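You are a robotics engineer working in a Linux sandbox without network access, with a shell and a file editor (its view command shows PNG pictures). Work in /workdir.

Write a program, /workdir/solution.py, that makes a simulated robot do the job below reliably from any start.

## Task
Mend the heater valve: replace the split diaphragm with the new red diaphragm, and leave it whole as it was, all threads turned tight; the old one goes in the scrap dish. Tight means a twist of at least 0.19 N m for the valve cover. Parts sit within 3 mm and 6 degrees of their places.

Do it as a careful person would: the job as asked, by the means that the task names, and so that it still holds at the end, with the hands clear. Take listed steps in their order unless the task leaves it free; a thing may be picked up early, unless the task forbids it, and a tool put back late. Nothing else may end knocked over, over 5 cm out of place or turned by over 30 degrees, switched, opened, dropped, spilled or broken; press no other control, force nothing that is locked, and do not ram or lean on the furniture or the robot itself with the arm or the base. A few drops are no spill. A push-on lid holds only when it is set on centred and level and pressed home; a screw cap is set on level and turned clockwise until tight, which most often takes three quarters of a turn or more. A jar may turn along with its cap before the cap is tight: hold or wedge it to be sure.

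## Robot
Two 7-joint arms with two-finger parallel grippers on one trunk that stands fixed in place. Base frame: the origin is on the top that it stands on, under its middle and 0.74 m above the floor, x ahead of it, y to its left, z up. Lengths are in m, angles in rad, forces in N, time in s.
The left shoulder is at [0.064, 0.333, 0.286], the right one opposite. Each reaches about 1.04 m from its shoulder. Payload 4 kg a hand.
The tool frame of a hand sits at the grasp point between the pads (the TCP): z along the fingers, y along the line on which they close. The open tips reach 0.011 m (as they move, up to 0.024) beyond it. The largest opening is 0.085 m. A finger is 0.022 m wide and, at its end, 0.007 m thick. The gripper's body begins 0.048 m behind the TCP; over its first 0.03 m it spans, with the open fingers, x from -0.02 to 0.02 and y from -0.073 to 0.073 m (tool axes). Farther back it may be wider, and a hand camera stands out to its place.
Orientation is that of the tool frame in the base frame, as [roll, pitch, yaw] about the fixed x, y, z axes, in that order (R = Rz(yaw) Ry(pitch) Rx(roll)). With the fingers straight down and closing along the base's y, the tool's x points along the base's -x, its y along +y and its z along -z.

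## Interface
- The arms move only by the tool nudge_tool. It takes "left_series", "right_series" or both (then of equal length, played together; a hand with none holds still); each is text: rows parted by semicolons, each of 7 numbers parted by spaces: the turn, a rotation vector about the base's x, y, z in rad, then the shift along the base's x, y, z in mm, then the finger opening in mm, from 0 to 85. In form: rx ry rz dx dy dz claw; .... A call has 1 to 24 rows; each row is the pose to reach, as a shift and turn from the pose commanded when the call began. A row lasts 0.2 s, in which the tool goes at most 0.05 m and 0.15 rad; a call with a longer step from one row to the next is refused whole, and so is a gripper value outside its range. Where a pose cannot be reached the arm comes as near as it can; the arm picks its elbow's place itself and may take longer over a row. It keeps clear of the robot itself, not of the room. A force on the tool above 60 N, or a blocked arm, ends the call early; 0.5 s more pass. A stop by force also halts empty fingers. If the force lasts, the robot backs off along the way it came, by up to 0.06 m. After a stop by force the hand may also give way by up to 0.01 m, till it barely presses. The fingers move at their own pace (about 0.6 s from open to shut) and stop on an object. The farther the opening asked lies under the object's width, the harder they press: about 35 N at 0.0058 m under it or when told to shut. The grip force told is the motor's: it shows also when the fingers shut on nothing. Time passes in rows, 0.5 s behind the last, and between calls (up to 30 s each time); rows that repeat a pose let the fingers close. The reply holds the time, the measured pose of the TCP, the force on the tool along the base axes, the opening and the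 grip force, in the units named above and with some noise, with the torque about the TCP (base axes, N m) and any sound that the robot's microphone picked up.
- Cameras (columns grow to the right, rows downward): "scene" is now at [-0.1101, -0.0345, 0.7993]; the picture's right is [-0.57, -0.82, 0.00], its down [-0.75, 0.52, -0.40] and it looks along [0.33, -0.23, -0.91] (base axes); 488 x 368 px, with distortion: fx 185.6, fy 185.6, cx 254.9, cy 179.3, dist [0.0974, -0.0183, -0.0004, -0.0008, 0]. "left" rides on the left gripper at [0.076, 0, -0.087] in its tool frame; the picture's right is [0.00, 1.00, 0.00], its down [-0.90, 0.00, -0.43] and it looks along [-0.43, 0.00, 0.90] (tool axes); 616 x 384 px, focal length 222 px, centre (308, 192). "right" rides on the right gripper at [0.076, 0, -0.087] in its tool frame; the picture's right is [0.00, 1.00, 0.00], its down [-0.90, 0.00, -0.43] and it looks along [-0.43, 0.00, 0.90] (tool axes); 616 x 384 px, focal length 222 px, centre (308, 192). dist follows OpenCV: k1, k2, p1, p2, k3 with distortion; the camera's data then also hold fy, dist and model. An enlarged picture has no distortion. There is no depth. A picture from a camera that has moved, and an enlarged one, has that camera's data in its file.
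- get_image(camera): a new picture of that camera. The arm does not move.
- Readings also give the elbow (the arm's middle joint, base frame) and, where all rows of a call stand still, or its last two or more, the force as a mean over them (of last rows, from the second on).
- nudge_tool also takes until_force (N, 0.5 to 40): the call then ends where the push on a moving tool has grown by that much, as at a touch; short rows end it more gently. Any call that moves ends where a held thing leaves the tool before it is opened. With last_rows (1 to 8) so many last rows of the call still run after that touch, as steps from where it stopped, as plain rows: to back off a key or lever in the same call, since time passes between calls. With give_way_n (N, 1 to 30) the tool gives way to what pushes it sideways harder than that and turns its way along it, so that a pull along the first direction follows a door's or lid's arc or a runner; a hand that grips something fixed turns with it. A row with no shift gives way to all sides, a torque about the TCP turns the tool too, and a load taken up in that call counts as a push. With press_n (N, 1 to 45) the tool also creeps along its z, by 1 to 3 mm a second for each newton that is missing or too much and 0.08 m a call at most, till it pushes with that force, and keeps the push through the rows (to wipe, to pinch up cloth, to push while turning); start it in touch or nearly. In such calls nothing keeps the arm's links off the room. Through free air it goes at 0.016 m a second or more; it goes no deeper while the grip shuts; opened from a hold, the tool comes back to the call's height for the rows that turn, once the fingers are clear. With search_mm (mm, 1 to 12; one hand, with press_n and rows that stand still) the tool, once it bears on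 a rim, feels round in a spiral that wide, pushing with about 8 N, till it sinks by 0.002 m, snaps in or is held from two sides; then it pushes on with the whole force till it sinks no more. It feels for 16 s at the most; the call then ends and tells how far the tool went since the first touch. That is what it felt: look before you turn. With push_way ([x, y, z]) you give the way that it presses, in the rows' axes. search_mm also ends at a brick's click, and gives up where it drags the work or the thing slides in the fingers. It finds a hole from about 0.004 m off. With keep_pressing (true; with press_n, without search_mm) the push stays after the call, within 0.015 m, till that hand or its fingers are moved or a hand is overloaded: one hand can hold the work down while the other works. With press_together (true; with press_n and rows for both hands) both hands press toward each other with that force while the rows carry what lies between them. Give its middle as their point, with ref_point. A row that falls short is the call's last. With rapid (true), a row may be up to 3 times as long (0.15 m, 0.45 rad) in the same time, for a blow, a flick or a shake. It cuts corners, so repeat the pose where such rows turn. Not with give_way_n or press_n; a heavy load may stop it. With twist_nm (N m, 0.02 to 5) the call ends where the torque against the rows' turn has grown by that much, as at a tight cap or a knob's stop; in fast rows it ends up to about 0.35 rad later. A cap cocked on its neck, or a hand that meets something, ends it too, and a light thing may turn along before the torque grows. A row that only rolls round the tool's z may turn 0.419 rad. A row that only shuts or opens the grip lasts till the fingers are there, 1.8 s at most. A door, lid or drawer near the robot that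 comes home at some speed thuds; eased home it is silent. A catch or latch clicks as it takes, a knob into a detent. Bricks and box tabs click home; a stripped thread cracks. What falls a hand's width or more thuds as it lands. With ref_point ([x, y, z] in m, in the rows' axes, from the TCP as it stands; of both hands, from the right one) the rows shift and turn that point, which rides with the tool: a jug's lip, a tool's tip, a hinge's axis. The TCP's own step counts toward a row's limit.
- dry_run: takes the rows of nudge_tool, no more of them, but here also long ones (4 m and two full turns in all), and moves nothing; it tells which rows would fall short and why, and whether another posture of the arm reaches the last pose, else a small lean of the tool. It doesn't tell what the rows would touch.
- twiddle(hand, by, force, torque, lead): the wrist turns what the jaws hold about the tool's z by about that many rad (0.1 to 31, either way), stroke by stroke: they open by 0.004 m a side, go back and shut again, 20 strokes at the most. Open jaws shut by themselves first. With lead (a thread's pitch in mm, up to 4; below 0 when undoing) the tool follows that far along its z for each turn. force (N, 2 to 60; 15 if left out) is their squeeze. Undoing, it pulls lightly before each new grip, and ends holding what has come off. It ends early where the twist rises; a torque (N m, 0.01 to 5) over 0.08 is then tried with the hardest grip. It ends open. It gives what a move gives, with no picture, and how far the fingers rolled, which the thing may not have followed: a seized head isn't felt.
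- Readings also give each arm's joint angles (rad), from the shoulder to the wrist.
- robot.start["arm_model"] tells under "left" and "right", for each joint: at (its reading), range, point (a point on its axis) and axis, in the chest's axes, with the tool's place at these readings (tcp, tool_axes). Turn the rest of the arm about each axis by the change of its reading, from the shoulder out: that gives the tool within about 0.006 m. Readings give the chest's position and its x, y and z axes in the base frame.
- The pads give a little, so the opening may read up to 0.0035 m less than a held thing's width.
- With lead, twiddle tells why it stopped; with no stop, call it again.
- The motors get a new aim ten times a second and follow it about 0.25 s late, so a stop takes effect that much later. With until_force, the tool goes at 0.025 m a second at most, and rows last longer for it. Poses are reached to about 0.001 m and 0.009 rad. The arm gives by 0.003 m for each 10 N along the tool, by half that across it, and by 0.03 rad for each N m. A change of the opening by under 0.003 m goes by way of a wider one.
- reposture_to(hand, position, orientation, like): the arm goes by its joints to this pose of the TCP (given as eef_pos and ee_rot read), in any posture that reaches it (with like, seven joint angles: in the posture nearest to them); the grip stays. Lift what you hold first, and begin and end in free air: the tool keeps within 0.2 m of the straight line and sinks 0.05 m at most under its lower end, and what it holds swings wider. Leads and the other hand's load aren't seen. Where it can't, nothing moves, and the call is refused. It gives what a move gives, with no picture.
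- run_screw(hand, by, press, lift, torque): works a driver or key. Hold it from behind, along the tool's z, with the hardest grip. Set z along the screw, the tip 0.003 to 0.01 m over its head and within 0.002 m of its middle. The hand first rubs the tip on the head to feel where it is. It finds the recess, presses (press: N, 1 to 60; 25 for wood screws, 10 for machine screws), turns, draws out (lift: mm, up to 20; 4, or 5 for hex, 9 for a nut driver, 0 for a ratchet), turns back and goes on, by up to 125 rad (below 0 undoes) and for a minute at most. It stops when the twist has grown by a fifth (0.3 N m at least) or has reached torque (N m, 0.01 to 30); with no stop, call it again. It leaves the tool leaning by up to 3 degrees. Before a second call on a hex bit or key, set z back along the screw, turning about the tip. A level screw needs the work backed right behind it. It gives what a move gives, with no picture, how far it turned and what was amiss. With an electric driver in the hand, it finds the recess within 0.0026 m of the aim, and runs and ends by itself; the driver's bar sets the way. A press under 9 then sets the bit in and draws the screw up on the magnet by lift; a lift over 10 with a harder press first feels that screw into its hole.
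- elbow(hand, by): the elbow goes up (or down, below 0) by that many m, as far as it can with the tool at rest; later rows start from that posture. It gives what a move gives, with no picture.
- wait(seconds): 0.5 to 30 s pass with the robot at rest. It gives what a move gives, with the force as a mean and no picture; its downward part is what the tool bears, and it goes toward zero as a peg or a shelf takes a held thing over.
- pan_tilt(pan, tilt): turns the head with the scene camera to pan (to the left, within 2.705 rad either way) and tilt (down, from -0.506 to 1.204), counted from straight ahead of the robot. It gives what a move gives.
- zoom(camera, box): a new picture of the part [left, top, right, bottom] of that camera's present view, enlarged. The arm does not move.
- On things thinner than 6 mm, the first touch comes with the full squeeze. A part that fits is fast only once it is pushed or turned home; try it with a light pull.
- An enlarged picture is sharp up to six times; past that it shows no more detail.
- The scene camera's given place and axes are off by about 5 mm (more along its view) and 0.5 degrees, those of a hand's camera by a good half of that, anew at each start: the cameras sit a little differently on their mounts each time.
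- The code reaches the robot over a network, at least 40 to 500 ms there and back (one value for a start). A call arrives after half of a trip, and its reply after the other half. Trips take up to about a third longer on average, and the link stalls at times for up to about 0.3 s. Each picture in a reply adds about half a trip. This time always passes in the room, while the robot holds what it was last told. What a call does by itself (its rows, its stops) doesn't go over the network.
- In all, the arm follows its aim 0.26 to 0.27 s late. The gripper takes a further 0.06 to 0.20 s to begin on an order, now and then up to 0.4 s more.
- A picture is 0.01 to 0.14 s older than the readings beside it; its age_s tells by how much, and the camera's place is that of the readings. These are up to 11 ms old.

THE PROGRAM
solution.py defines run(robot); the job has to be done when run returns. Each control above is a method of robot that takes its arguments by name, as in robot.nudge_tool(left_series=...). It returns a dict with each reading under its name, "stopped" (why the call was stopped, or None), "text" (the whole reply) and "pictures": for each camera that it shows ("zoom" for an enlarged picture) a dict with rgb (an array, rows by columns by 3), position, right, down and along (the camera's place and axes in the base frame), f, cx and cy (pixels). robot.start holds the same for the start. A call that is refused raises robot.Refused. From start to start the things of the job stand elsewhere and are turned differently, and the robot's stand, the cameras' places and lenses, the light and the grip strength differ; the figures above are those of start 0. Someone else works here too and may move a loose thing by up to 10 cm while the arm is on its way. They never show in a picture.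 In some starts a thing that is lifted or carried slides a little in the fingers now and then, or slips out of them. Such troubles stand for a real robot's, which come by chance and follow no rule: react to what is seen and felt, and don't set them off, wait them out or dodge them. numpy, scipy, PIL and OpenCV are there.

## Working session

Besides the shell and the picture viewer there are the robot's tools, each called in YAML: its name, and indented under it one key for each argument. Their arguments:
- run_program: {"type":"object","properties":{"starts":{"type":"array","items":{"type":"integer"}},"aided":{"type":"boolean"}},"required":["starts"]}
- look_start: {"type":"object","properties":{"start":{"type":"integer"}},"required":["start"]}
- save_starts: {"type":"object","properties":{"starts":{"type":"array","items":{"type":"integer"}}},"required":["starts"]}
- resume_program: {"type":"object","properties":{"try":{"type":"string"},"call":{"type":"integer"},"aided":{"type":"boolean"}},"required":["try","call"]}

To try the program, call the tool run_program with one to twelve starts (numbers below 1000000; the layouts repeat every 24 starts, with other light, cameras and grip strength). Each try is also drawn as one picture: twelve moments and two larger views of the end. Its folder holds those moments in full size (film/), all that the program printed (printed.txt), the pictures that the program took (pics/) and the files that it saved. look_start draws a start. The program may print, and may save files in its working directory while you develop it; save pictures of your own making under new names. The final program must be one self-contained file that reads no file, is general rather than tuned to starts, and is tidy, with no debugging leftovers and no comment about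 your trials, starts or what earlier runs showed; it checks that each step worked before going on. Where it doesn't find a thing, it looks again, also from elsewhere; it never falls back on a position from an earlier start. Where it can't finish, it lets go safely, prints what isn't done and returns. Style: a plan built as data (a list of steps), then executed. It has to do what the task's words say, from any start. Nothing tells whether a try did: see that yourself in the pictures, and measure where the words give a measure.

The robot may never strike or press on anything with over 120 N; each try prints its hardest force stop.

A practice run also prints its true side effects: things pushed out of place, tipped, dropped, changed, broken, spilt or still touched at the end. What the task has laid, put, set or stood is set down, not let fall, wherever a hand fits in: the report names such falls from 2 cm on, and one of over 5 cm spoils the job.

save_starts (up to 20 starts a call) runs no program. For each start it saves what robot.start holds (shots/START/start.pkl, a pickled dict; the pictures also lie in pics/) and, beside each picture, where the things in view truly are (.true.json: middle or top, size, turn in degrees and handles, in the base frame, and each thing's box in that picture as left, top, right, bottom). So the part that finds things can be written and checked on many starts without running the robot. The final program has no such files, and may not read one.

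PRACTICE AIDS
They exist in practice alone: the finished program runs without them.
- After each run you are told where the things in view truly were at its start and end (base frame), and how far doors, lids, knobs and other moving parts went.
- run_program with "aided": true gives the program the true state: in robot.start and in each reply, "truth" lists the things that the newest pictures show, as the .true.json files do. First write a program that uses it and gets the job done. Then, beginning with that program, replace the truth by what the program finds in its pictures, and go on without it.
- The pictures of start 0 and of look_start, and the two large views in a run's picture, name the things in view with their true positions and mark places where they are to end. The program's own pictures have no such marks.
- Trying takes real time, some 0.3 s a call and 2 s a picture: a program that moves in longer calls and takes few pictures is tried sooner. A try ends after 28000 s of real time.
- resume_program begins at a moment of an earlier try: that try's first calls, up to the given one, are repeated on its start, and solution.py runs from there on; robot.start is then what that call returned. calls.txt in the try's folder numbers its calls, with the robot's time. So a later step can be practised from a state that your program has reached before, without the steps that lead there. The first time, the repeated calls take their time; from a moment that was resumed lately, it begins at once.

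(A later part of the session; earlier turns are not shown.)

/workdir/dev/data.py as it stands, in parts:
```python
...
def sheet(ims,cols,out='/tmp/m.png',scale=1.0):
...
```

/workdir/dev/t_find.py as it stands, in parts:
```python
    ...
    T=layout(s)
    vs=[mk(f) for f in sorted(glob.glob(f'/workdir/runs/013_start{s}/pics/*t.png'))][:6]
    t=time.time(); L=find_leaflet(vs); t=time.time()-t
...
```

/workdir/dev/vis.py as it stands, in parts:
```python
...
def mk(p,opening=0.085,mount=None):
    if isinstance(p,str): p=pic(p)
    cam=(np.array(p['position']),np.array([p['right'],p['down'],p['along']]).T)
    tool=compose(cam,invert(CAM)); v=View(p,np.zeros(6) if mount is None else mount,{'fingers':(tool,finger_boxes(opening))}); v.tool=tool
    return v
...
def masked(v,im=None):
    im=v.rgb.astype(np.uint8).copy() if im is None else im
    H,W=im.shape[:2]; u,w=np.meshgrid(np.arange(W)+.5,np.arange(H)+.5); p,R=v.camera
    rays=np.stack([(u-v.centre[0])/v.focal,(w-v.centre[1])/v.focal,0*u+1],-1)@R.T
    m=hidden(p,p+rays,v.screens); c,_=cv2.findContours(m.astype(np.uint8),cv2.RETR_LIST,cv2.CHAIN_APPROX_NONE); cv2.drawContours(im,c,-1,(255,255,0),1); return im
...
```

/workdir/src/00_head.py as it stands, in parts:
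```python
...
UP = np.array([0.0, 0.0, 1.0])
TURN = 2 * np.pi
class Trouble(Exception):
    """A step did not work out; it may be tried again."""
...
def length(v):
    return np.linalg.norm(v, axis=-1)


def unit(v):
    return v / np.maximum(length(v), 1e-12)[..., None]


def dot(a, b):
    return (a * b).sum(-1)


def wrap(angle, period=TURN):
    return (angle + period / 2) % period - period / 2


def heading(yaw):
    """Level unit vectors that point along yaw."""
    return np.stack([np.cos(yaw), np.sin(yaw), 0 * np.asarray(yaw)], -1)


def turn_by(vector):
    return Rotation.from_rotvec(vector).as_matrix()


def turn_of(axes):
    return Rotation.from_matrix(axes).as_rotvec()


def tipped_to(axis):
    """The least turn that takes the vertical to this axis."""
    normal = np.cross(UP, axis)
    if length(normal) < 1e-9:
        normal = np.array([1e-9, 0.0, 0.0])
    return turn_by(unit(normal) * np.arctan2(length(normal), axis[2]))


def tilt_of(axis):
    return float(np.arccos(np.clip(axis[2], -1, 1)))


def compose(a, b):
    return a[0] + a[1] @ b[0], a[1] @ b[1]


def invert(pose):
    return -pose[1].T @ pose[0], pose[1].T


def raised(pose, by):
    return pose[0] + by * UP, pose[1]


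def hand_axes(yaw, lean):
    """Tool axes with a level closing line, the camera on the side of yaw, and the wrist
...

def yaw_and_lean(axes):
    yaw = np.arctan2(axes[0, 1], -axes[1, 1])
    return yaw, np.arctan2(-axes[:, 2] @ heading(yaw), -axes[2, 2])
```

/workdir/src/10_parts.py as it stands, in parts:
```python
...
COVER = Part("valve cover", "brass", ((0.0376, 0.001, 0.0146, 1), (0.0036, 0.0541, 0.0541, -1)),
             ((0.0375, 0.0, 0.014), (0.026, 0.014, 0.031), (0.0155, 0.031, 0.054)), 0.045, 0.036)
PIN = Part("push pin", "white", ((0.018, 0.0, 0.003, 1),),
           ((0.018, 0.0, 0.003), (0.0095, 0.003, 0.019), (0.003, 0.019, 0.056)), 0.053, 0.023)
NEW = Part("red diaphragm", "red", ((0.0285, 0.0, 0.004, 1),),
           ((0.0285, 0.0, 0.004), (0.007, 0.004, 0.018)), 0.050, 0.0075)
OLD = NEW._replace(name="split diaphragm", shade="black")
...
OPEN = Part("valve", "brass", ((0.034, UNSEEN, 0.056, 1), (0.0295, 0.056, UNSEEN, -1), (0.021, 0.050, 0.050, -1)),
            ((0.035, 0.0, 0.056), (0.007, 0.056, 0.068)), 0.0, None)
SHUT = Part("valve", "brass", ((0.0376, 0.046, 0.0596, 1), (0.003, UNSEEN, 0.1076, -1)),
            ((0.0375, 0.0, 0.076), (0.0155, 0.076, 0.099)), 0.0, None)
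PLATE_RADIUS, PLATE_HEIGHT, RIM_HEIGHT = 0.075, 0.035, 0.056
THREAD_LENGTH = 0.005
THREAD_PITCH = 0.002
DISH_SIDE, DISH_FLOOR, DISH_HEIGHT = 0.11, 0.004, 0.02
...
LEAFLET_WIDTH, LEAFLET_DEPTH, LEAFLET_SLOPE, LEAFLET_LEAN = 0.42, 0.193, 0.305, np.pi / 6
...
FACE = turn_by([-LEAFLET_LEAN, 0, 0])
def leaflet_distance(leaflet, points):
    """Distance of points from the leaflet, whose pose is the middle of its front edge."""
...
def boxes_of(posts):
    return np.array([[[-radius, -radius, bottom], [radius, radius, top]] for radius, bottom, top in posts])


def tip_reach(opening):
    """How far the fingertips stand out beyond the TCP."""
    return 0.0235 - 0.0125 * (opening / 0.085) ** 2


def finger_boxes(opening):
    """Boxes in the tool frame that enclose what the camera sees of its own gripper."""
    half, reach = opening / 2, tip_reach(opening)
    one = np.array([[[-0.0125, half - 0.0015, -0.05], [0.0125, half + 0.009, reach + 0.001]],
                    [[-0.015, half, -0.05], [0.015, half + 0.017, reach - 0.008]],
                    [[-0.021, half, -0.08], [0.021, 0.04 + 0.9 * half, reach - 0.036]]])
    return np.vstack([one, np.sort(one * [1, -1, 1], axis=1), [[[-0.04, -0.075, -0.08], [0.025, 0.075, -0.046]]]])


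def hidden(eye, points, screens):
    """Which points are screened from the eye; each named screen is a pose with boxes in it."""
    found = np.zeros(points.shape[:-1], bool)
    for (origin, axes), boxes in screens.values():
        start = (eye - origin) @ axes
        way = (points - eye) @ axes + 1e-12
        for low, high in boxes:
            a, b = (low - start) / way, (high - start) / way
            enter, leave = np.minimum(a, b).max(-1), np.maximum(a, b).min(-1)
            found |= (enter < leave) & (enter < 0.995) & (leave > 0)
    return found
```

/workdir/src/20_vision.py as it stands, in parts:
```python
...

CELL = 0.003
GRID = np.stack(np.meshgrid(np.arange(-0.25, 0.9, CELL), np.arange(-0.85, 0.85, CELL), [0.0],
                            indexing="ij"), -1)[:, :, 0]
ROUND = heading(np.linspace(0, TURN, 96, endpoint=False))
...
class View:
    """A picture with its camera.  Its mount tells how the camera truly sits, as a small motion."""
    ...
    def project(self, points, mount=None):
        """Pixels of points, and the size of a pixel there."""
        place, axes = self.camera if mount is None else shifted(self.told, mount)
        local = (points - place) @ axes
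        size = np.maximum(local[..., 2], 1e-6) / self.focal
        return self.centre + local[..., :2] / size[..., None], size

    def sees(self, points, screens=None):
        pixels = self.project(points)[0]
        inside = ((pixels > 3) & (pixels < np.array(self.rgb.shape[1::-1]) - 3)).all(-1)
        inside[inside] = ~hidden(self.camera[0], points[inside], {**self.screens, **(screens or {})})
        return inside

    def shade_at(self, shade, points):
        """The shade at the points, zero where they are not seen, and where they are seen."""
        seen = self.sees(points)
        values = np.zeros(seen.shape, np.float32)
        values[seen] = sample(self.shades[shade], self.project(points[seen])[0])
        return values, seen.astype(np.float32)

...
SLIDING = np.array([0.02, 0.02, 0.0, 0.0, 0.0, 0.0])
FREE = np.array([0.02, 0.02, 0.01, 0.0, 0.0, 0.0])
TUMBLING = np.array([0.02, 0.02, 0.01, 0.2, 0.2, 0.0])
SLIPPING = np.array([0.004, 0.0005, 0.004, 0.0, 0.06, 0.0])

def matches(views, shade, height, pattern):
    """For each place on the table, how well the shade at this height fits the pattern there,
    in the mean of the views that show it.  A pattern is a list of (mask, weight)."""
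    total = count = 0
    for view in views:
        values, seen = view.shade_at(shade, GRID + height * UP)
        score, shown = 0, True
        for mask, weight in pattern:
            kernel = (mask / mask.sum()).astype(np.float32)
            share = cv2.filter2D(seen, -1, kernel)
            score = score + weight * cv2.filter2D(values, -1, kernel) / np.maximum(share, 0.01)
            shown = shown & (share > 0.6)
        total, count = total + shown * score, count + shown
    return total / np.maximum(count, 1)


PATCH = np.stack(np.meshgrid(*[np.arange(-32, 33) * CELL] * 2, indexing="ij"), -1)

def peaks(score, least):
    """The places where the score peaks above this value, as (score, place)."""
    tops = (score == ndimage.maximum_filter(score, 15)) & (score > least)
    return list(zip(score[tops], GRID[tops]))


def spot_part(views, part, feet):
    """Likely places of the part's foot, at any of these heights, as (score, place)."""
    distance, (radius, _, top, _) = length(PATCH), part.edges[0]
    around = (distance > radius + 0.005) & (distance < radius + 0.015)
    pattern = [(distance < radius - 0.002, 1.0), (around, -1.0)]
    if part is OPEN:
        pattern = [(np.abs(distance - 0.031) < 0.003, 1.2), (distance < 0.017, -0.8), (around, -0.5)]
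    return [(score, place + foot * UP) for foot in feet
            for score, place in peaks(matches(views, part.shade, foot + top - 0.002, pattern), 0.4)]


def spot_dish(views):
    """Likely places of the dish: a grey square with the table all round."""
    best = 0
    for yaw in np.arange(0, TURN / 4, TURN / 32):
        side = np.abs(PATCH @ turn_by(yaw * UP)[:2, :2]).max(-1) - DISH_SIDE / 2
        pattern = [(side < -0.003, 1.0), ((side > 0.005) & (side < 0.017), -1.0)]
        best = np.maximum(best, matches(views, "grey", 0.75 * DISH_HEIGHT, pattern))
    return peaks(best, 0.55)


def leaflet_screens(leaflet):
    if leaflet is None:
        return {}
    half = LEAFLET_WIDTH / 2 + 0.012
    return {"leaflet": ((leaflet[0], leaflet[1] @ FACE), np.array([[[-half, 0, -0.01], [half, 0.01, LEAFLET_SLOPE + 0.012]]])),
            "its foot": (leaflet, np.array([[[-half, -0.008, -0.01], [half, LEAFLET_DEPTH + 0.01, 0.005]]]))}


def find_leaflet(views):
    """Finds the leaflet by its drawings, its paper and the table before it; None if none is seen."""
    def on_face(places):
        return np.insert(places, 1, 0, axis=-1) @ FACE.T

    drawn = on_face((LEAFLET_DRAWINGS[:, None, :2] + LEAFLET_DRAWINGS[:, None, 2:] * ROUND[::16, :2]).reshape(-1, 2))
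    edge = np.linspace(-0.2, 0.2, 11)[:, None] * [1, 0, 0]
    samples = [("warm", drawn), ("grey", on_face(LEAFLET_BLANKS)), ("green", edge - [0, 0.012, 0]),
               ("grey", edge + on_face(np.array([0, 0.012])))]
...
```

View /tmp/m.png

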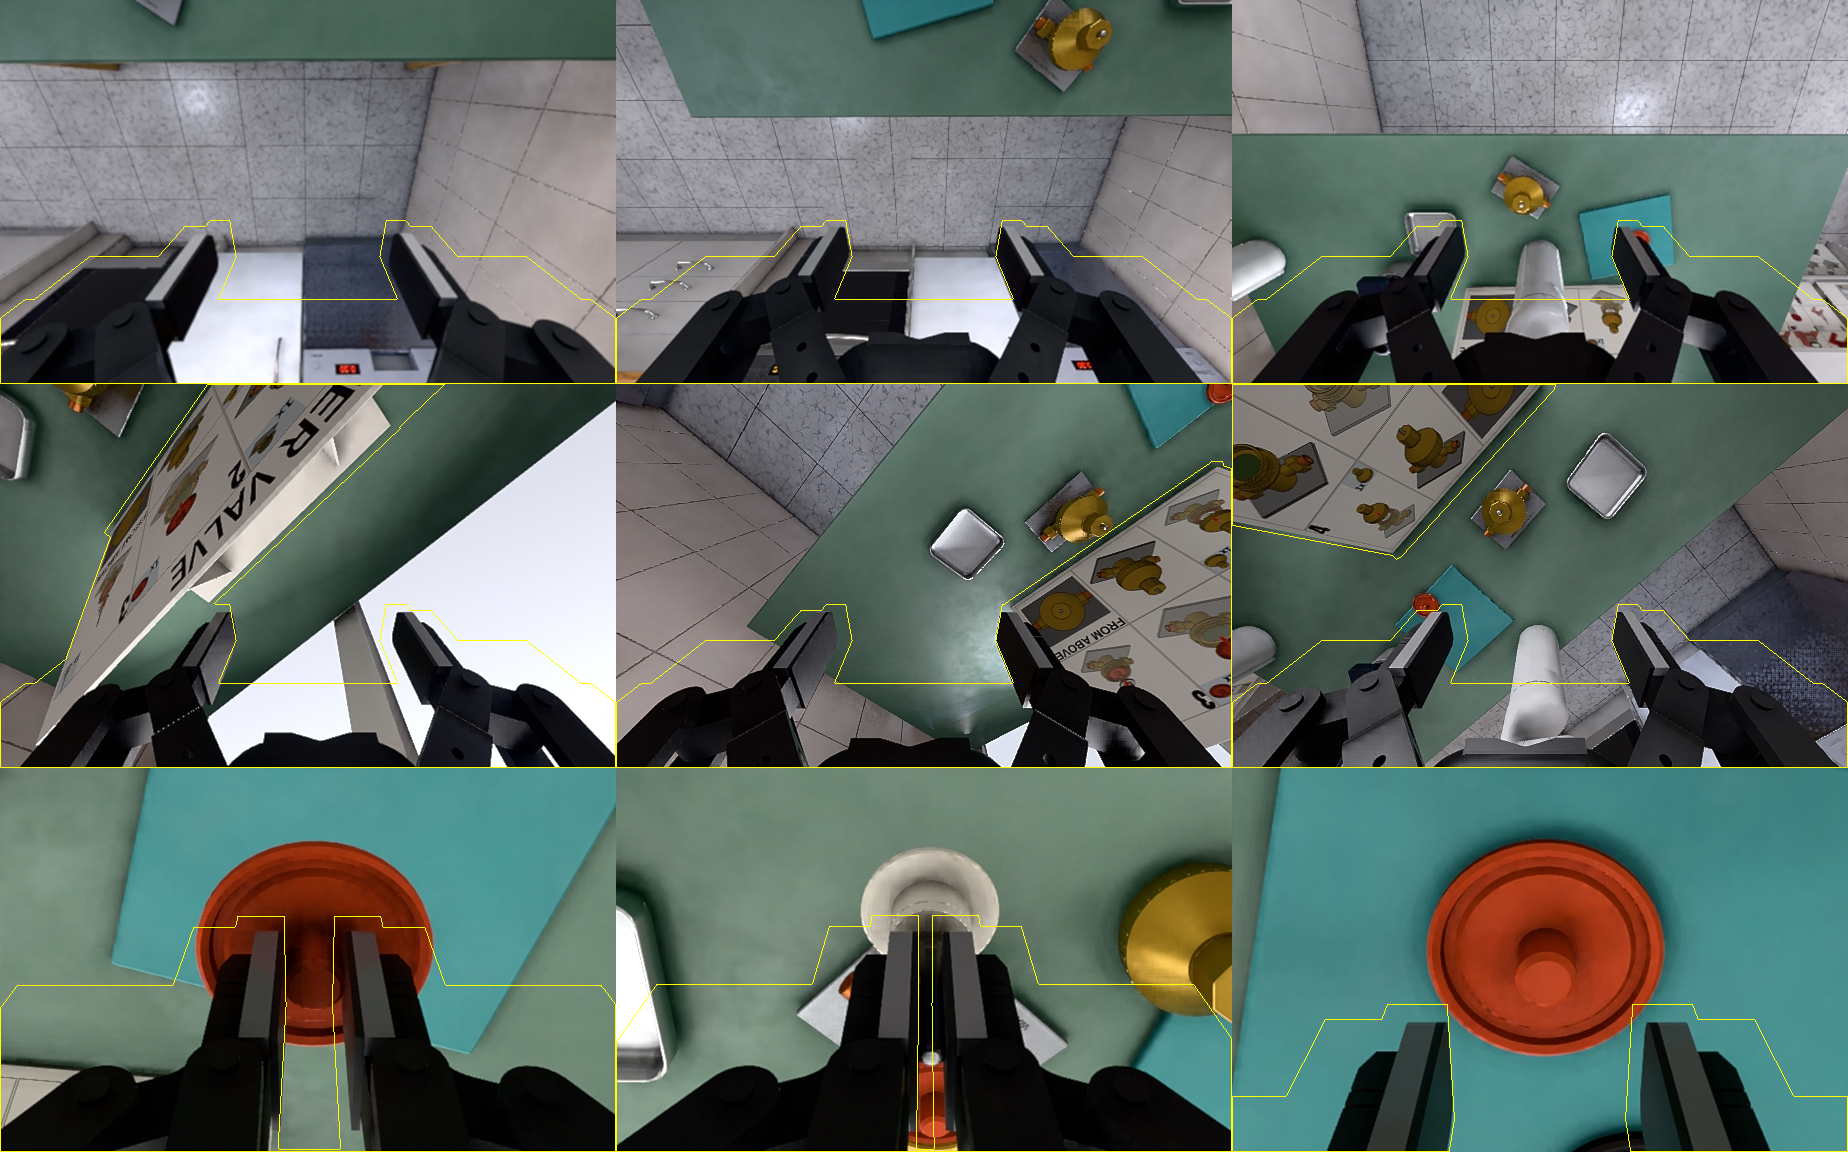

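```bash
cd /workdir/dev; cat > t_false.py <<'E'
from vis import *
ims=[]
for s in (26,29,34,24):
    vs=[mk(f) for f in sorted(glob.glob(f'/workdir/runs/013_start{s}/pics/*t.png'))][:6]
    L=find_leaflet(vs)
    for v in vs: v.screens.update(leaflet_screens(L))
    c=sorted(spot_part(vs,SHUT,[0]),key=lambda x:-x[0])[:3]
    for v in vs[-3:]:
        im=masked(v)
        for a,p in c:
            q=v.project(p+0.057*UP)[0].clip(-999,999).astype(int); cv2.circle(im,tuple(q),22,(255,0,255),1); cv2.putText(im,f'{a:.2f}',tuple(q+20),0,0.5,(255,0,255),1)
        ims.append(im)
sheet(ims,3,scale=0.9)
E
python t_false.py
```

```text
(no output)
```

View /tmp/m.png

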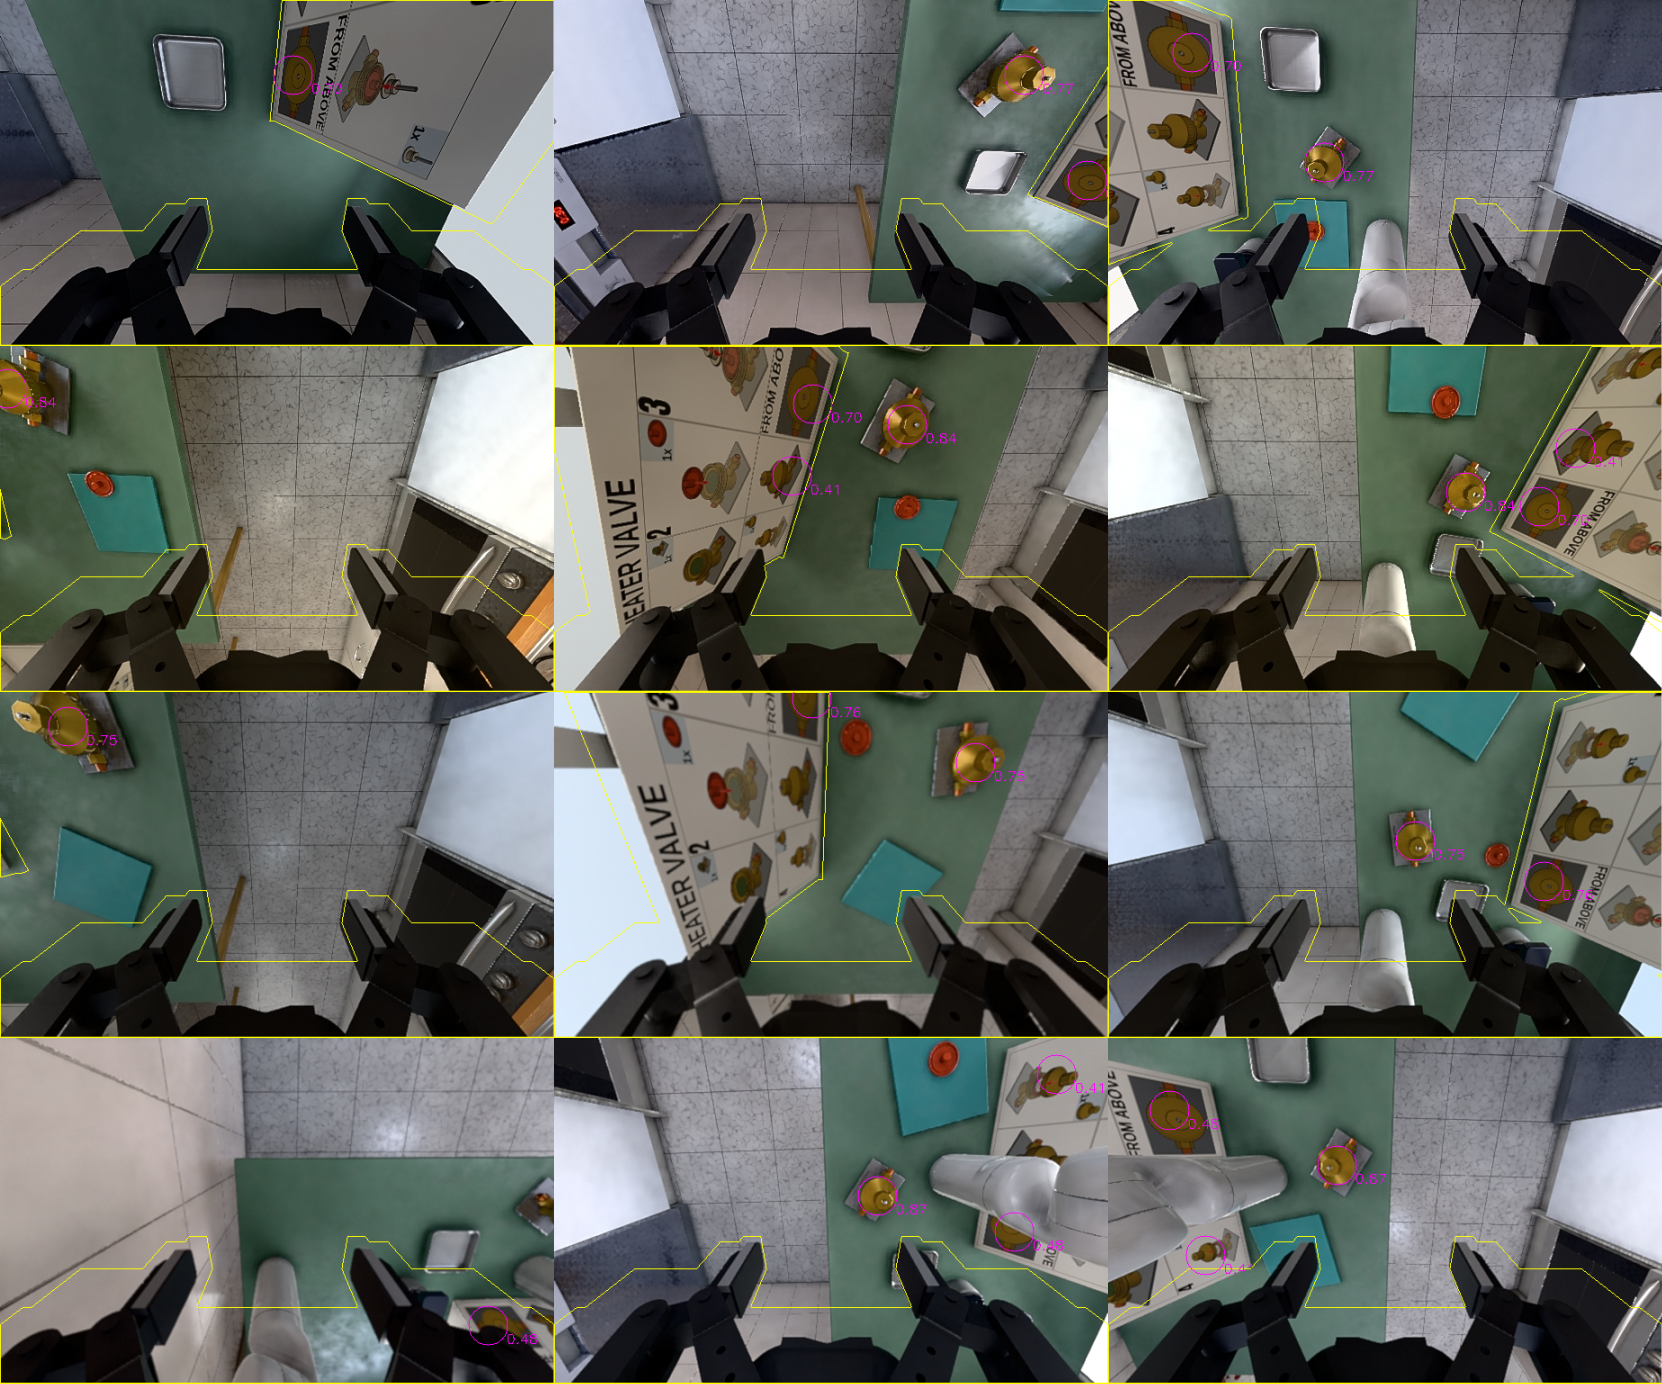

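```bash
cd /workdir; python - <<'E'
p='src/10_parts.py'; s=open(p).read()
a=s.index('    one = np.array'); b=s.index('def hidden')
s=s[:a]+'''    one = np.array([[[-0.012, half - 0.001, -0.05], [0.012, half + 0.0085, reach + 0.0005]],
                    [[-0.012, half, -0.05], [0.012, half + 0.016, reach - 0.007]],
                    [[-0.02, half, -0.08], [0.02, 0.04 + 0.9 * half, reach - 0.046]]])
    return np.vstack([one, np.sort(one * [1, -1, 1], axis=1), [[[-0.04, -0.075, -0.08], [0.018, 0.075, -0.05]]]])


'''+s[b:]
a=s.index('def hidden')
s=s[:a]+'''def hidden(eye, points, screens):
    """Which points are screened from the eye; each named screen is a pose with boxes in it."""
    found = np.zeros(points.shape[:-1], bool)
    for (origin, axes), boxes in screens.values():
        start = (eye - origin) @ axes
        slowness = 1 / (np.moveaxis((points - eye) @ axes, -1, 0) + 1e-12)
        for low, high in boxes:
            enter, leave = 0.0, 0.995
            for k in range(3):
                a, b = (low[k] - start[k]) * slowness[k], (high[k] - start[k]) * slowness[k]
                enter, leave = np.maximum(enter, np.minimum(a, b)), np.minimum(leave, np.maximum(a, b))
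            found |= enter < leave
    return found
'''
open(p,'w').write(s)

p='src/20_vision.py'; s=open(p).read()
s=s.replace("CELL = 0.003","CELL = 0.004").replace("np.arange(-32, 33)","np.arange(-24, 25)").replace("maximum_filter(score, 15)","maximum_filter(score, 11)")
a=s.index('def matches'); b=s.index('PATCH =')
s=s[:a]+'''def matches(views, shade, height, patterns):
    """For each place on the table, how well the shade at this height fits the best of the patterns,
    in the mean of the views that show it.  A pattern is a list of (mask, weight)."""
    maps = [view.shade_at(shade, GRID + height * UP) for view in views]
    best = 0
    for pattern in patterns:
        total = count = 0
        for values, seen in maps:
            score, shown = 0, True
            for mask, weight in pattern:
                kernel = (mask / mask.sum()).astype(np.float32)
                share = cv2.filter2D(seen, -1, kernel, borderType=cv2.BORDER_CONSTANT)
                score = score + weight * cv2.filter2D(values, -1, kernel) / np.maximum(share, 0.01)
                shown = shown & (share > 0.65)
            total, count = total + shown * score, count + shown
        best = np.maximum(best, total / np.maximum(count, 1))
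    return best


'''+s[b:]
s=s.replace("foot + top - 0.002, pattern)","foot + top - 0.002, [pattern])")
a=s.index('def spot_dish'); b=s.index('def leaflet_screens')
s=s[:a]+'''def spot_dish(views):
    """Likely places of the dish: a grey square with the table all round."""
    sides = [np.abs(PATCH @ turn_by(yaw * UP)[:2, :2]).max(-1) - DISH_SIDE / 2
             for yaw in np.arange(0, TURN / 4, TURN / 32)]
    patterns = [[(side < -0.002, 1.0), ((side > 0.004) & (side < 0.016), -1.0)] for side in sides]
    return peaks(matches(views, "grey", 0.75 * DISH_HEIGHT, patterns), 0.55)


'''+s[b:]
a=s.index('def leaflet_screens'); b=s.index('def find_leaflet')
s=s[:a]+s[b:]
open(p,'w').write(s)
E
cat > src/40_arm.py <<'E'

# ---------------------------------------------------------------- the arm and its room

# Balls (x, y, z, radius in the tool frame) that enclose the hand and the wrist.
HAND_BALLS = np.array([
    [0, -0.048, -0.035, 0.020], [0, 0.048, -0.035, 0.020],
    [0, -0.048, -0.065, 0.026], [0, 0.048, -0.065, 0.026],
    [0, 0, -0.085, 0.045], [0, 0, -0.130, 0.046], [-0.052, 0, -0.085, 0.030],
    [0.080, -0.010, -0.085, 0.025], [0.080, 0.010, -0.085, 0.025],
    [0.055, -0.028, -0.150, 0.028], [0.055, 0.028, -0.150, 0.028],
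    [0, 0, -0.180, 0.048], [0, 0, -0.240, 0.052], [0, 0, -0.310, 0.062]])
# The camera mast between the arms, as upright posts (x, y, radius, bottom, top).
MAST = [(0.0, 0.0, 0.055, 0.0, 0.12), (0.04, 0.0, 0.04, 0.05, 0.12), (-0.07, 0.0, 0.045, 0.05, 0.14),
        (-0.01, 0.0, 0.035, 0.0, 0.40), (-0.05, 0.0, 0.06, 0.40, 0.90)]
CLEARANCE = 0.012
ROW_SHIFT, ROW_TURN = 0.04, 0.125
WIDE_OPEN, SHUT_TIGHT = 0.085, 0.0
ORIGIN = (np.zeros(3), np.eye(3))


class Room:
    """What the arm must keep off: upright posts, the leaflet and the table."""

    def __init__(self):
        self.fixed = list(MAST)
        self.things = {}
        self.leaflet = None

    def distance(self, points, skip=()):
        posts = np.array(self.fixed + [post for name, own in self.things.items()
                                       if name not in skip for post in own])
        x, y, z = (points[..., k, None] for k in range(3))
        across = np.sqrt((x - posts[:, 0]) ** 2 + (y - posts[:, 1]) ** 2) - posts[:, 2]
        along = np.maximum(z - posts[:, 4], posts[:, 3] - z)
        outside = np.sqrt(np.maximum(across, 0) ** 2 + np.maximum(along, 0) ** 2)
        nearest = (outside + np.minimum(np.maximum(across, along), 0)).min(-1)
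        if self.leaflet is not None:
            nearest = np.minimum(nearest, leaflet_distance(self.leaflet, points) - 0.008)
        return nearest

    def screens(self):
        """What hides the table from a camera."""
        boxes = np.array([[[x - 0.9 * r, y - 0.9 * r, bottom], [x + 0.9 * r, y + 0.9 * r, top]]
                          for x, y, r, bottom, top in self.fixed])
        screens = {"robot": (ORIGIN, boxes)}
        if self.leaflet is not None:
            half = LEAFLET_WIDTH / 2 + 0.012
            screens["leaflet"] = ((self.leaflet[0], self.leaflet[1] @ FACE),
                                  [[[-half, 0, -0.01], [half, 0.01, LEAFLET_SLOPE + 0.012]]])
            screens["its foot"] = (self.leaflet, [[[-half, -0.008, -0.01], [half, LEAFLET_DEPTH + 0.01, 0.005]]])
        return screens


class Arm:
    """One arm: its readings, its commanded pose, what it holds, and what poses suit it."""

    def __init__(self, robot, hand, room):
        self.robot, self.hand, self.room = robot, hand, room
        model = robot.start["arm_model"][hand]
        joints = np.array(model["point"]) + robot.start["chest position"]
        self.shoulder = np.array([*joints[0, :2], joints[1, 2]])
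        self.upper = length(joints[3] - joints[1])
        self.fore = length(joints[5] - joints[3])
        self.wrist = length(np.array(model["tcp"]) - model["point"][5])
        self.roll_sign = np.sign(np.array(model["axis"][6]) @ np.array(model["tool_axes"])[:, 2])
        room.fixed += [(*self.shoulder[:2], 0.050, 0.0, 0.20), (*self.shoulder[:2], 0.068, 0.20, 0.35)]
        self.reply = robot.start
        self.aim = self.pose
        self.opening = WIDE_OPEN
        self.held, self.in_hand = None, None
        self.mount = np.zeros(6)
        self.first_view = self.view(robot.start["pictures"][hand])
        self.camera = compose(invert(self.pose), self.first_view.told)

    # -- readings

    def read(self, name):
        return np.array(self.reply[f"{self.hand}_{name}"])

    @property
    def pose(self):
        return self.read("eef_pos"), Rotation.from_euler("xyz", self.read("ee_rot")).as_matrix()

    @property
    def width(self):
        return float(self.read("grip_width"))

    @property
    def force(self):
        return self.read("wrist_force")

    def twist_about(self, point):
        """The torque on the hand about the vertical through this point."""
        return float((self.read("moment") + np.cross(self.pose[0] - point, self.force))[2])

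    # -- pictures

    def own_screens(self, pose):
        screens = {"fingers": (pose, finger_boxes(self.width))}
        if self.held:
            screens[self.held.name] = compose(pose, self.in_hand), boxes_of(self.held.posts)
        return screens

    def view(self, picture):
        return View(picture, self.mount, {**self.room.screens(), **self.own_screens(self.pose)})

    def look(self):
        return self.view(self.robot.get_image(camera=self.hand)["pictures"][self.hand])

    def pixels_of(self, points):
        """Where points given in the tool frame lie in the camera's picture."""
        local = (points - self.camera[0]) @ self.camera[1]
        return self.first_view.centre + self.first_view.focal * local[..., :2] / np.maximum(local[..., 2:], 1e-6)

    def zoom(self, points):
        """An enlarged picture that takes in these points."""
        size = np.array(self.first_view.rgb.shape[1::-1])
        pixels = self.pixels_of((points - self.pose[0]) @ self.pose[1])
        low, high = pixels.min(0), pixels.max(0)
        half = size * np.clip(((high - low) / size).max(), 1 / 6, 0.9) / 2
        middle = np.clip((low + high) / 2, half, size - half)
        box = [int(value) for value in (*(middle - half), *(middle + half))]
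        return self.view(self.robot.zoom(camera=self.hand, box=box)["pictures"]["zoom"])

    def sight(self, points, axes, targets):
        """For each tool pose, which of the targets its camera sees."""
        local = np.einsum("nkj,nji->nki", targets - points[:, None], axes)
        pixels, size = self.pixels_of(local), np.array(self.first_view.rgb.shape[1::-1])
        return ((pixels > 20) & (pixels < size - 20)).all(-1) & ~hidden(self.camera[0], local, self.own_screens(ORIGIN))

    # -- judging poses

    def bearing(self, points):
        """Distance and direction of points from the arm's foot."""
        offset = points[..., :2] - self.shoulder[:2]
        return length(offset), np.arctan2(offset[..., 1], offset[..., 0])

    def over(self, radius, bearing, height):
        return self.shoulder * [1, 1, 0] + np.expand_dims(radius, -1) * heading(bearing) + np.multiply.outer(height, UP)

    def strain(self, points, axes, skip=(), opening=None):
        """For each tool pose: 0 if it is easy to reach, elbow up, and clear of everything;
        about 1 where a joint's limit or an obstacle is met."""
        z = axes[..., 2]
        wrist = points - self.wrist * z
        offset = wrist - self.shoulder
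        span, level = length(offset), length(offset[..., :2])
        out = unit(offset * [1, 1, 0])
        bend = (self.upper ** 2 + span ** 2 - self.fore ** 2) / (2 * self.upper * span)
        rise = np.arctan2(offset[..., 2], level) + np.arccos(np.clip(bend, -1, 1))
        elbow = self.shoulder + self.upper * (np.cos(rise)[..., None] * out + np.sin(rise)[..., None] * UP)
        forearm = unit(wrist - elbow)
        hinge = unit(np.cross(forearm, z))
        flex = np.arccos(np.clip(dot(forearm, z), -1, 1))
        twist = np.arccos(np.clip(dot(hinge, np.cross(UP, out)), -1, 1))
        roll = np.arccos(np.clip(-dot(hinge, axes[..., 1]), -1, 1))
        excess = [(0.260 - span) / 0.016, (span - 0.705) / 0.025, (0.15 - level) / 0.06,
                  (0.35 - flex) / 0.25, (flex - 1.8) / 0.2, (twist - 1.7) / 0.5, (roll - 2.45) / 0.45]

        half = (self.width if opening is None else opening) / 2 + 0.006
        balls = np.vstack([HAND_BALLS, [[0, -half, 0.006, 0.013], [0, half, 0.006, 0.013]]])
        if self.held:
            rim = self.in_hand[0] + self.held.posts[0][0] * ROUND[::12] @ self.in_hand[1].T
            balls = np.vstack([balls, np.insert(rim, 3, 0.002, axis=1)])
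        centres = points[..., None, :] + np.einsum("...ij,kj->...ki", axes, balls[:, :3])
        gap = (self.room.distance(centres, skip) - balls[:, 3]).min(-1)
        body = len(HAND_BALLS)
        gap = np.minimum(gap, (centres[..., :body, 2] - balls[:body, 3]).min(-1) + 0.006)
        links = np.stack([elbow, (elbow + wrist) / 2, (self.shoulder + 2 * elbow) / 3], -2)
        gap = np.minimum(gap, self.room.distance(links, skip).min(-1) - 0.055)
        excess.append((CLEARANCE - gap) / CLEARANCE)
        return np.maximum(np.array(excess), 0).max(0)

    def roll_at(self, points, axes):
        """The hand's yaw, counted from straight away from the arm's foot."""
        return wrap(yaw_and_lean(axes)[0] - self.bearing(points)[1])

    @property
    def roll(self):
        """The same for the commanded pose, on the side that the last joint is wound to."""
        wound = -self.roll_sign * self.read("joint angles")[6]
        return wound + wrap(self.roll_at(*self.aim) - wound)

    # -- moving

    def play(self, poses, opening=None, **options):
        """Runs through the poses, a row each; tells why the arm stopped early, if it did."""
        if opening is not None:
            self.opening = opening
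        for first in range(0, len(poses), 24):
            part = poses[first:first + 24]
            rows = [[*turn_of(axes @ self.aim[1].T), *(1000 * (point - self.aim[0])), 1000 * self.opening]
                    for point, axes in part]
            series = ";".join(" ".join(f"{value:.4f}" for value in row) for row in rows)
            self.reply = self.robot.nudge_tool(**{self.hand + "_series": series}, **options)
            self.aim = self.pose if self.reply["stopped"] else part[-1]
            if self.held and self.width < self.held.posts[-1][0]:
                raise Trouble(f"the {self.held.name} slipped out of the fingers")
            if self.reply["stopped"]:
                return self.reply["stopped"]
        return None

    def line(self, goal, step=ROW_SHIFT):
        """The rows of a straight move to the goal."""
        shift, spin = goal[0] - self.aim[0], turn_of(goal[1] @ self.aim[1].T)
        count = int(max(1, np.ceil(length(shift) / step), np.ceil(length(spin) / ROW_TURN)))
        return [(self.aim[0] + shift * k / count, turn_by(spin * k / count) @ self.aim[1])
                for k in range(1, count + 1)]

    def move(self, goal, step=ROW_SHIFT, opening=None, **options):
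        return self.play(self.line(goal, step), opening, **options)

    def rest(self):
        """Stands still, which also gives the force as a mean."""
        self.play([self.aim] * 4)

    def fingers(self, opening):
        self.play([self.aim] * 2, opening)

    def route(self, goal, height, bulge, step):
        """Rows that rise to the height, swing round the arm's foot and sink to the goal."""
        ends = []
        for pose, roll in ((self.aim, self.roll), (goal, self.roll_at(*goal))):
            yaw, lean = yaw_and_lean(pose[1])
            askew = turn_of(hand_axes(yaw, lean).T @ pose[1])
            ends.append(np.array([*self.bearing(pose[0]), pose[0][2], roll, lean, *askew]))
        first, last = ends
        lift = np.eye(8)[2]
        stops = [first, first + lift * max(height - first[2], 0), last + lift * max(height - last[2], 0), last]
        share = np.linspace(0, 1, 201)[1:, None]
        legs = [a + (b - a) * share for a, b in zip(stops, stops[1:])]
        legs[1][:, 0] += bulge * np.sin(np.pi * share[:, 0])
        path = np.vstack([first[None]] + legs)
        points = self.over(*path[:, :3].T)
        axes = hand_axes(path[:, 1] + path[:, 3], path[:, 4]) @ turn_by(path[:, 5:])
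        spins = length(turn_of(axes[1:] @ axes[:-1].transpose(0, 2, 1)))
        cost = np.cumsum(np.maximum(length(np.diff(points, axis=0)) / step, spins / (0.9 * ROW_TURN)))
        count = int(max(1, np.ceil(cost[-1])))
        picks = 1 + np.minimum(np.searchsorted(cost, cost[-1] * np.arange(1, count + 1) / count), len(cost) - 1)
        picks[-1] = len(points) - 1
        return points[picks], axes[picks]

    def travel(self, goal, opening=None):
        """Goes to the goal by the lowest way that is clear."""
        width = max(self.width, opening or 0)
        ends = self.strain(np.array([self.aim[0], goal[0]]), np.array([self.aim[1], goal[1]]), opening=width).max()
        floor = max(self.aim[0][2], goal[0][2])
        ways = []
        for height in [0.0] + [floor + more for more in (0, 0.03, 0.06, 0.1, 0.15, 0.22, 0.3) if floor + more < 0.45]:
            for bulge in (0.0, 0.05, 0.1):
                points, axes = self.route(goal, height, bulge, 0.02 if self.held else 0.03)
                worst = max(self.strain(points, axes, opening=width).max() - ends, 0)
                ways.append((worst + 0.002 * len(points) + 0.1 * height, points, axes))
        cost, points, axes = min(ways, key=lambda way: way[0])
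        if cost > 1.2:
            raise Trouble("there is no clear way")
        stopped = self.play(list(zip(points, axes)), opening)
        if stopped or length(self.pose[0] - goal[0]) > 0.006:
            self.aim = self.pose
            raise Trouble(f"the arm did not get there ({stopped})")

    def settle(self, goal, tolerance=0.0003):
        """Corrects the commanded pose till the hand stands right over the goal's point."""
        for _ in range(5):
            error = (goal - self.pose[0]) * [1, 1, 0]
            if length(error) < tolerance:
                break
            self.move((self.aim[0] + 0.8 * error, self.aim[1]))
E
python - <<'E'
p='/workdir/src/00_head.py'; s=open(p).read()
a=s.index('def yaw_and_lean')
s=s[:a]+'''def yaw_and_lean(axes):
    yaw = np.arctan2(axes[..., 0, 1], -axes[..., 1, 1])
    return yaw, np.arctan2(-dot(axes[..., 2], heading(yaw)), -axes[..., 2, 2])
'''
s=s.replace('''def compose(a, b):
    return a[0] + a[1] @ b[0], a[1] @ b[1]''','''def compose(a, b):
    return a[0] + (a[1] @ b[0][..., None])[..., 0], a[1] @ b[1]''')
open(p,'w').write(s)
E
cat > src/50_job.py <<'E'

# ---------------------------------------------------------------- the work

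YAWS = np.linspace(0, TURN, 48, endpoint=False)
SPINS = (np.zeros((len(YAWS), 3)), turn_by(YAWS[:, None] * UP))
LEANS = (0.0, 0.17, -0.17, 0.35, -0.35, 0.52)
FLAT = TURN / 8
SURFACES = {"table": 0.0, "mat": 0.008}
PARK_RADIUS, PARK_HEIGHT = 0.35, 0.38
CARRY_HEIGHT = 0.07
TIGHT, TIGHT_AIM = 0.19, 0.29


def height_of(part):
    return part.posts[-1][2]


def grip_width(part):
    return 2 * part.posts[-1][0]


def clear_opening(part):
    return grip_width(part) + 0.022


def hold_on(part, lean):
    """The hand's pose in the part's frame when it grips the part with this lean."""
    axes, low_side = hand_axes(0.0, lean), np.copysign(0.011, lean)
    corner = np.array([low_side * (1 - abs(lean) / 0.8), 0, part.bite])
    return corner - axes @ [low_side, 0, tip_reach(grip_width(part))], axes


def around(pose, hold):
    """The hand's poses with this hold on a part at this pose, one for each yaw."""
    return compose(pose, compose(SPINS, hold))


def level_at(point):
    return np.array(point, float), np.eye(3)


def hull(part, pose, margin):
    """Points round the part, for a picture to take in."""
    (radius, near, far, _), (top_radius, _, top) = part.edges[0], part.posts[-1]
    rings = [(radius + margin, np.nanmin([near, far])), (radius + margin, far), (top_radius, top + margin)]
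    return pose[0] + np.vstack([r * ROUND[::8] + z * UP for r, z in rings]) @ pose[1].T


class Repair:
    """What is known of the things on the table, and the steps of the job."""

    def __init__(self, robot):
        self.robot, self.room = robot, Room()
        self.arms = [Arm(robot, hand, self.room) for hand in ("left", "right")]
        self.arm = None
        self.poses = {}
        self.fitted = [OLD, PIN, COVER]
        self.surface = np.full(GRID.shape[:2], np.nan)
        self.turned = 0.0

    # -- keeping track

    @property
    def valve(self):
        return SHUT if COVER in self.fitted else OPEN

    def seat_of(self, part):
        return level_at(self.poses["valve"][0] * [1, 1, 0] + part.seat * UP)

    def note(self, name, pose):
        """Takes note of where a thing is, and renews the obstacles."""
        self.poses[name] = pose
        things = self.room.things
        if "valve" in self.poses:
            top = max([RIM_HEIGHT] + [part.seat + height_of(part) for part in self.fitted])
            x, y, _ = self.poses["valve"][0]
            things["valve"] = [(x, y, PLATE_RADIUS, 0, PLATE_HEIGHT), (x, y, 0.04, 0, top)]
        if "dish" in self.poses:
            things["dish"] = [(*self.poses["dish"][0][:2], 0.65 * DISH_SIDE, 0, DISH_HEIGHT)]
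        for part in (COVER, PIN, OLD, NEW):
            things.pop(part.name, None)
            if part in self.fitted and "valve" in self.poses:
                self.poses[part.name] = self.seat_of(part)
            elif part.name in self.poses and part is not self.arm.held:
                x, y, z = self.poses[part.name][0]
                things[part.name] = [(x, y, part.posts[0][0], 0, z + height_of(part))]

    def look(self):
        """A whole picture, which also renews the map of the bare, level places."""
        view = self.arm.look()
        self.chart(view)
        return view

    def chart(self, view):
        bare = np.full(self.surface.shape, np.nan)
        for shade, height in SURFACES.items():
            values, seen = view.shade_at(shade, GRID + height * UP)
            bare[values > 0.5] = height
        self.surface = np.where(seen > 0, bare, self.surface)

    # -- finding things

    def spot(self, thing, views):
        """The likeliest pose of a part or the dish in these views; None if they don't show it."""
        name = getattr(thing, "name", thing)
        if thing == "dish":
            found = spot_dish(views)
        elif name == "valve":
            found = spot_part(views, thing, [0.0])
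        else:
            found = spot_part(views, thing, [0.004, thing.seat])
        if name in self.poses:
            found = [(score - max(length((place - self.poses[name][0])[:2]) - 0.12, 0), place) for score, place in found]
        found = [(score, place) for score, place in found
                 if score > 0.4 and self.room.distance(place, skip=self.room.things) > 0.015]
        return level_at(max(found, key=lambda peak: peak[0])[1]) if found else None

    def lookout(self, targets):
        """The easy pose, high over the table, whose camera sees most of the targets, and which it sees."""
        arm = self.arm
        _, bearing = arm.bearing(targets.mean(0))
        radius, swing, height, roll = (grid.ravel() for grid in np.meshgrid(
            (0.24, 0.31, 0.38), (-0.6, -0.3, 0, 0.3, 0.6), (0.26, 0.35), (-2.2, -1.5, -0.7, 0, 0.7, 1.5, 2.2)))
        points, axes = arm.over(radius, bearing + swing, height), hand_axes(bearing + swing + roll, 0.0)
        seen = arm.sight(points, axes, targets) & (length(targets - points[:, None]) < 0.52)
        cost = arm.strain(points, axes) - seen.mean(1) + 0.01 * np.abs(roll - arm.roll) + 0.03 * np.abs(swing)
        best = np.argmin(cost)
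        return (points[best], axes[best]), seen[best]

    def search(self, thing):
        """Looks for a thing from here, then from other places, till all round it has been seen twice."""
        name = getattr(thing, "name", thing)
        centre, reach = (self.poses[name][0], 0.16) if name in self.poses else (self.poses["valve"][0], 0.33)
        places = GRID[::8, ::8].reshape(-1, 3)
        places = places[(length((places - centre)[:, :2]) < reach) & (self.room.distance(places, self.room.things) > 0.03)]
        unseen = np.ones(len(places), bool)
        for _ in range(7):
            pose = self.spot(thing, [self.look()])
            if pose is not None:
                return self.note(name, pose)
            goal, seen = self.lookout(places[unseen])
            self.arm.travel(goal)
            unseen[unseen] = ~seen
            if unseen.mean() < 0.1 or not seen.any():
                unseen = np.random.default_rng().random(len(places)) < 0.3
        raise Trouble(f"the {name} is not to be seen")

    def viewpoint(self, goal, targets, rise):
        """A pose near the goal and at least by rise over it, from which the targets are in plain view."""
        arm = self.arm
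        up, side, across = (grid.ravel() for grid in np.meshgrid(
            (0, 0.02, 0.05, 0.09, 0.14), (-0.08, -0.06, -0.04, -0.02, 0, 0.025, 0.05), (-0.09, -0.05, 0, 0.05, 0.09)))
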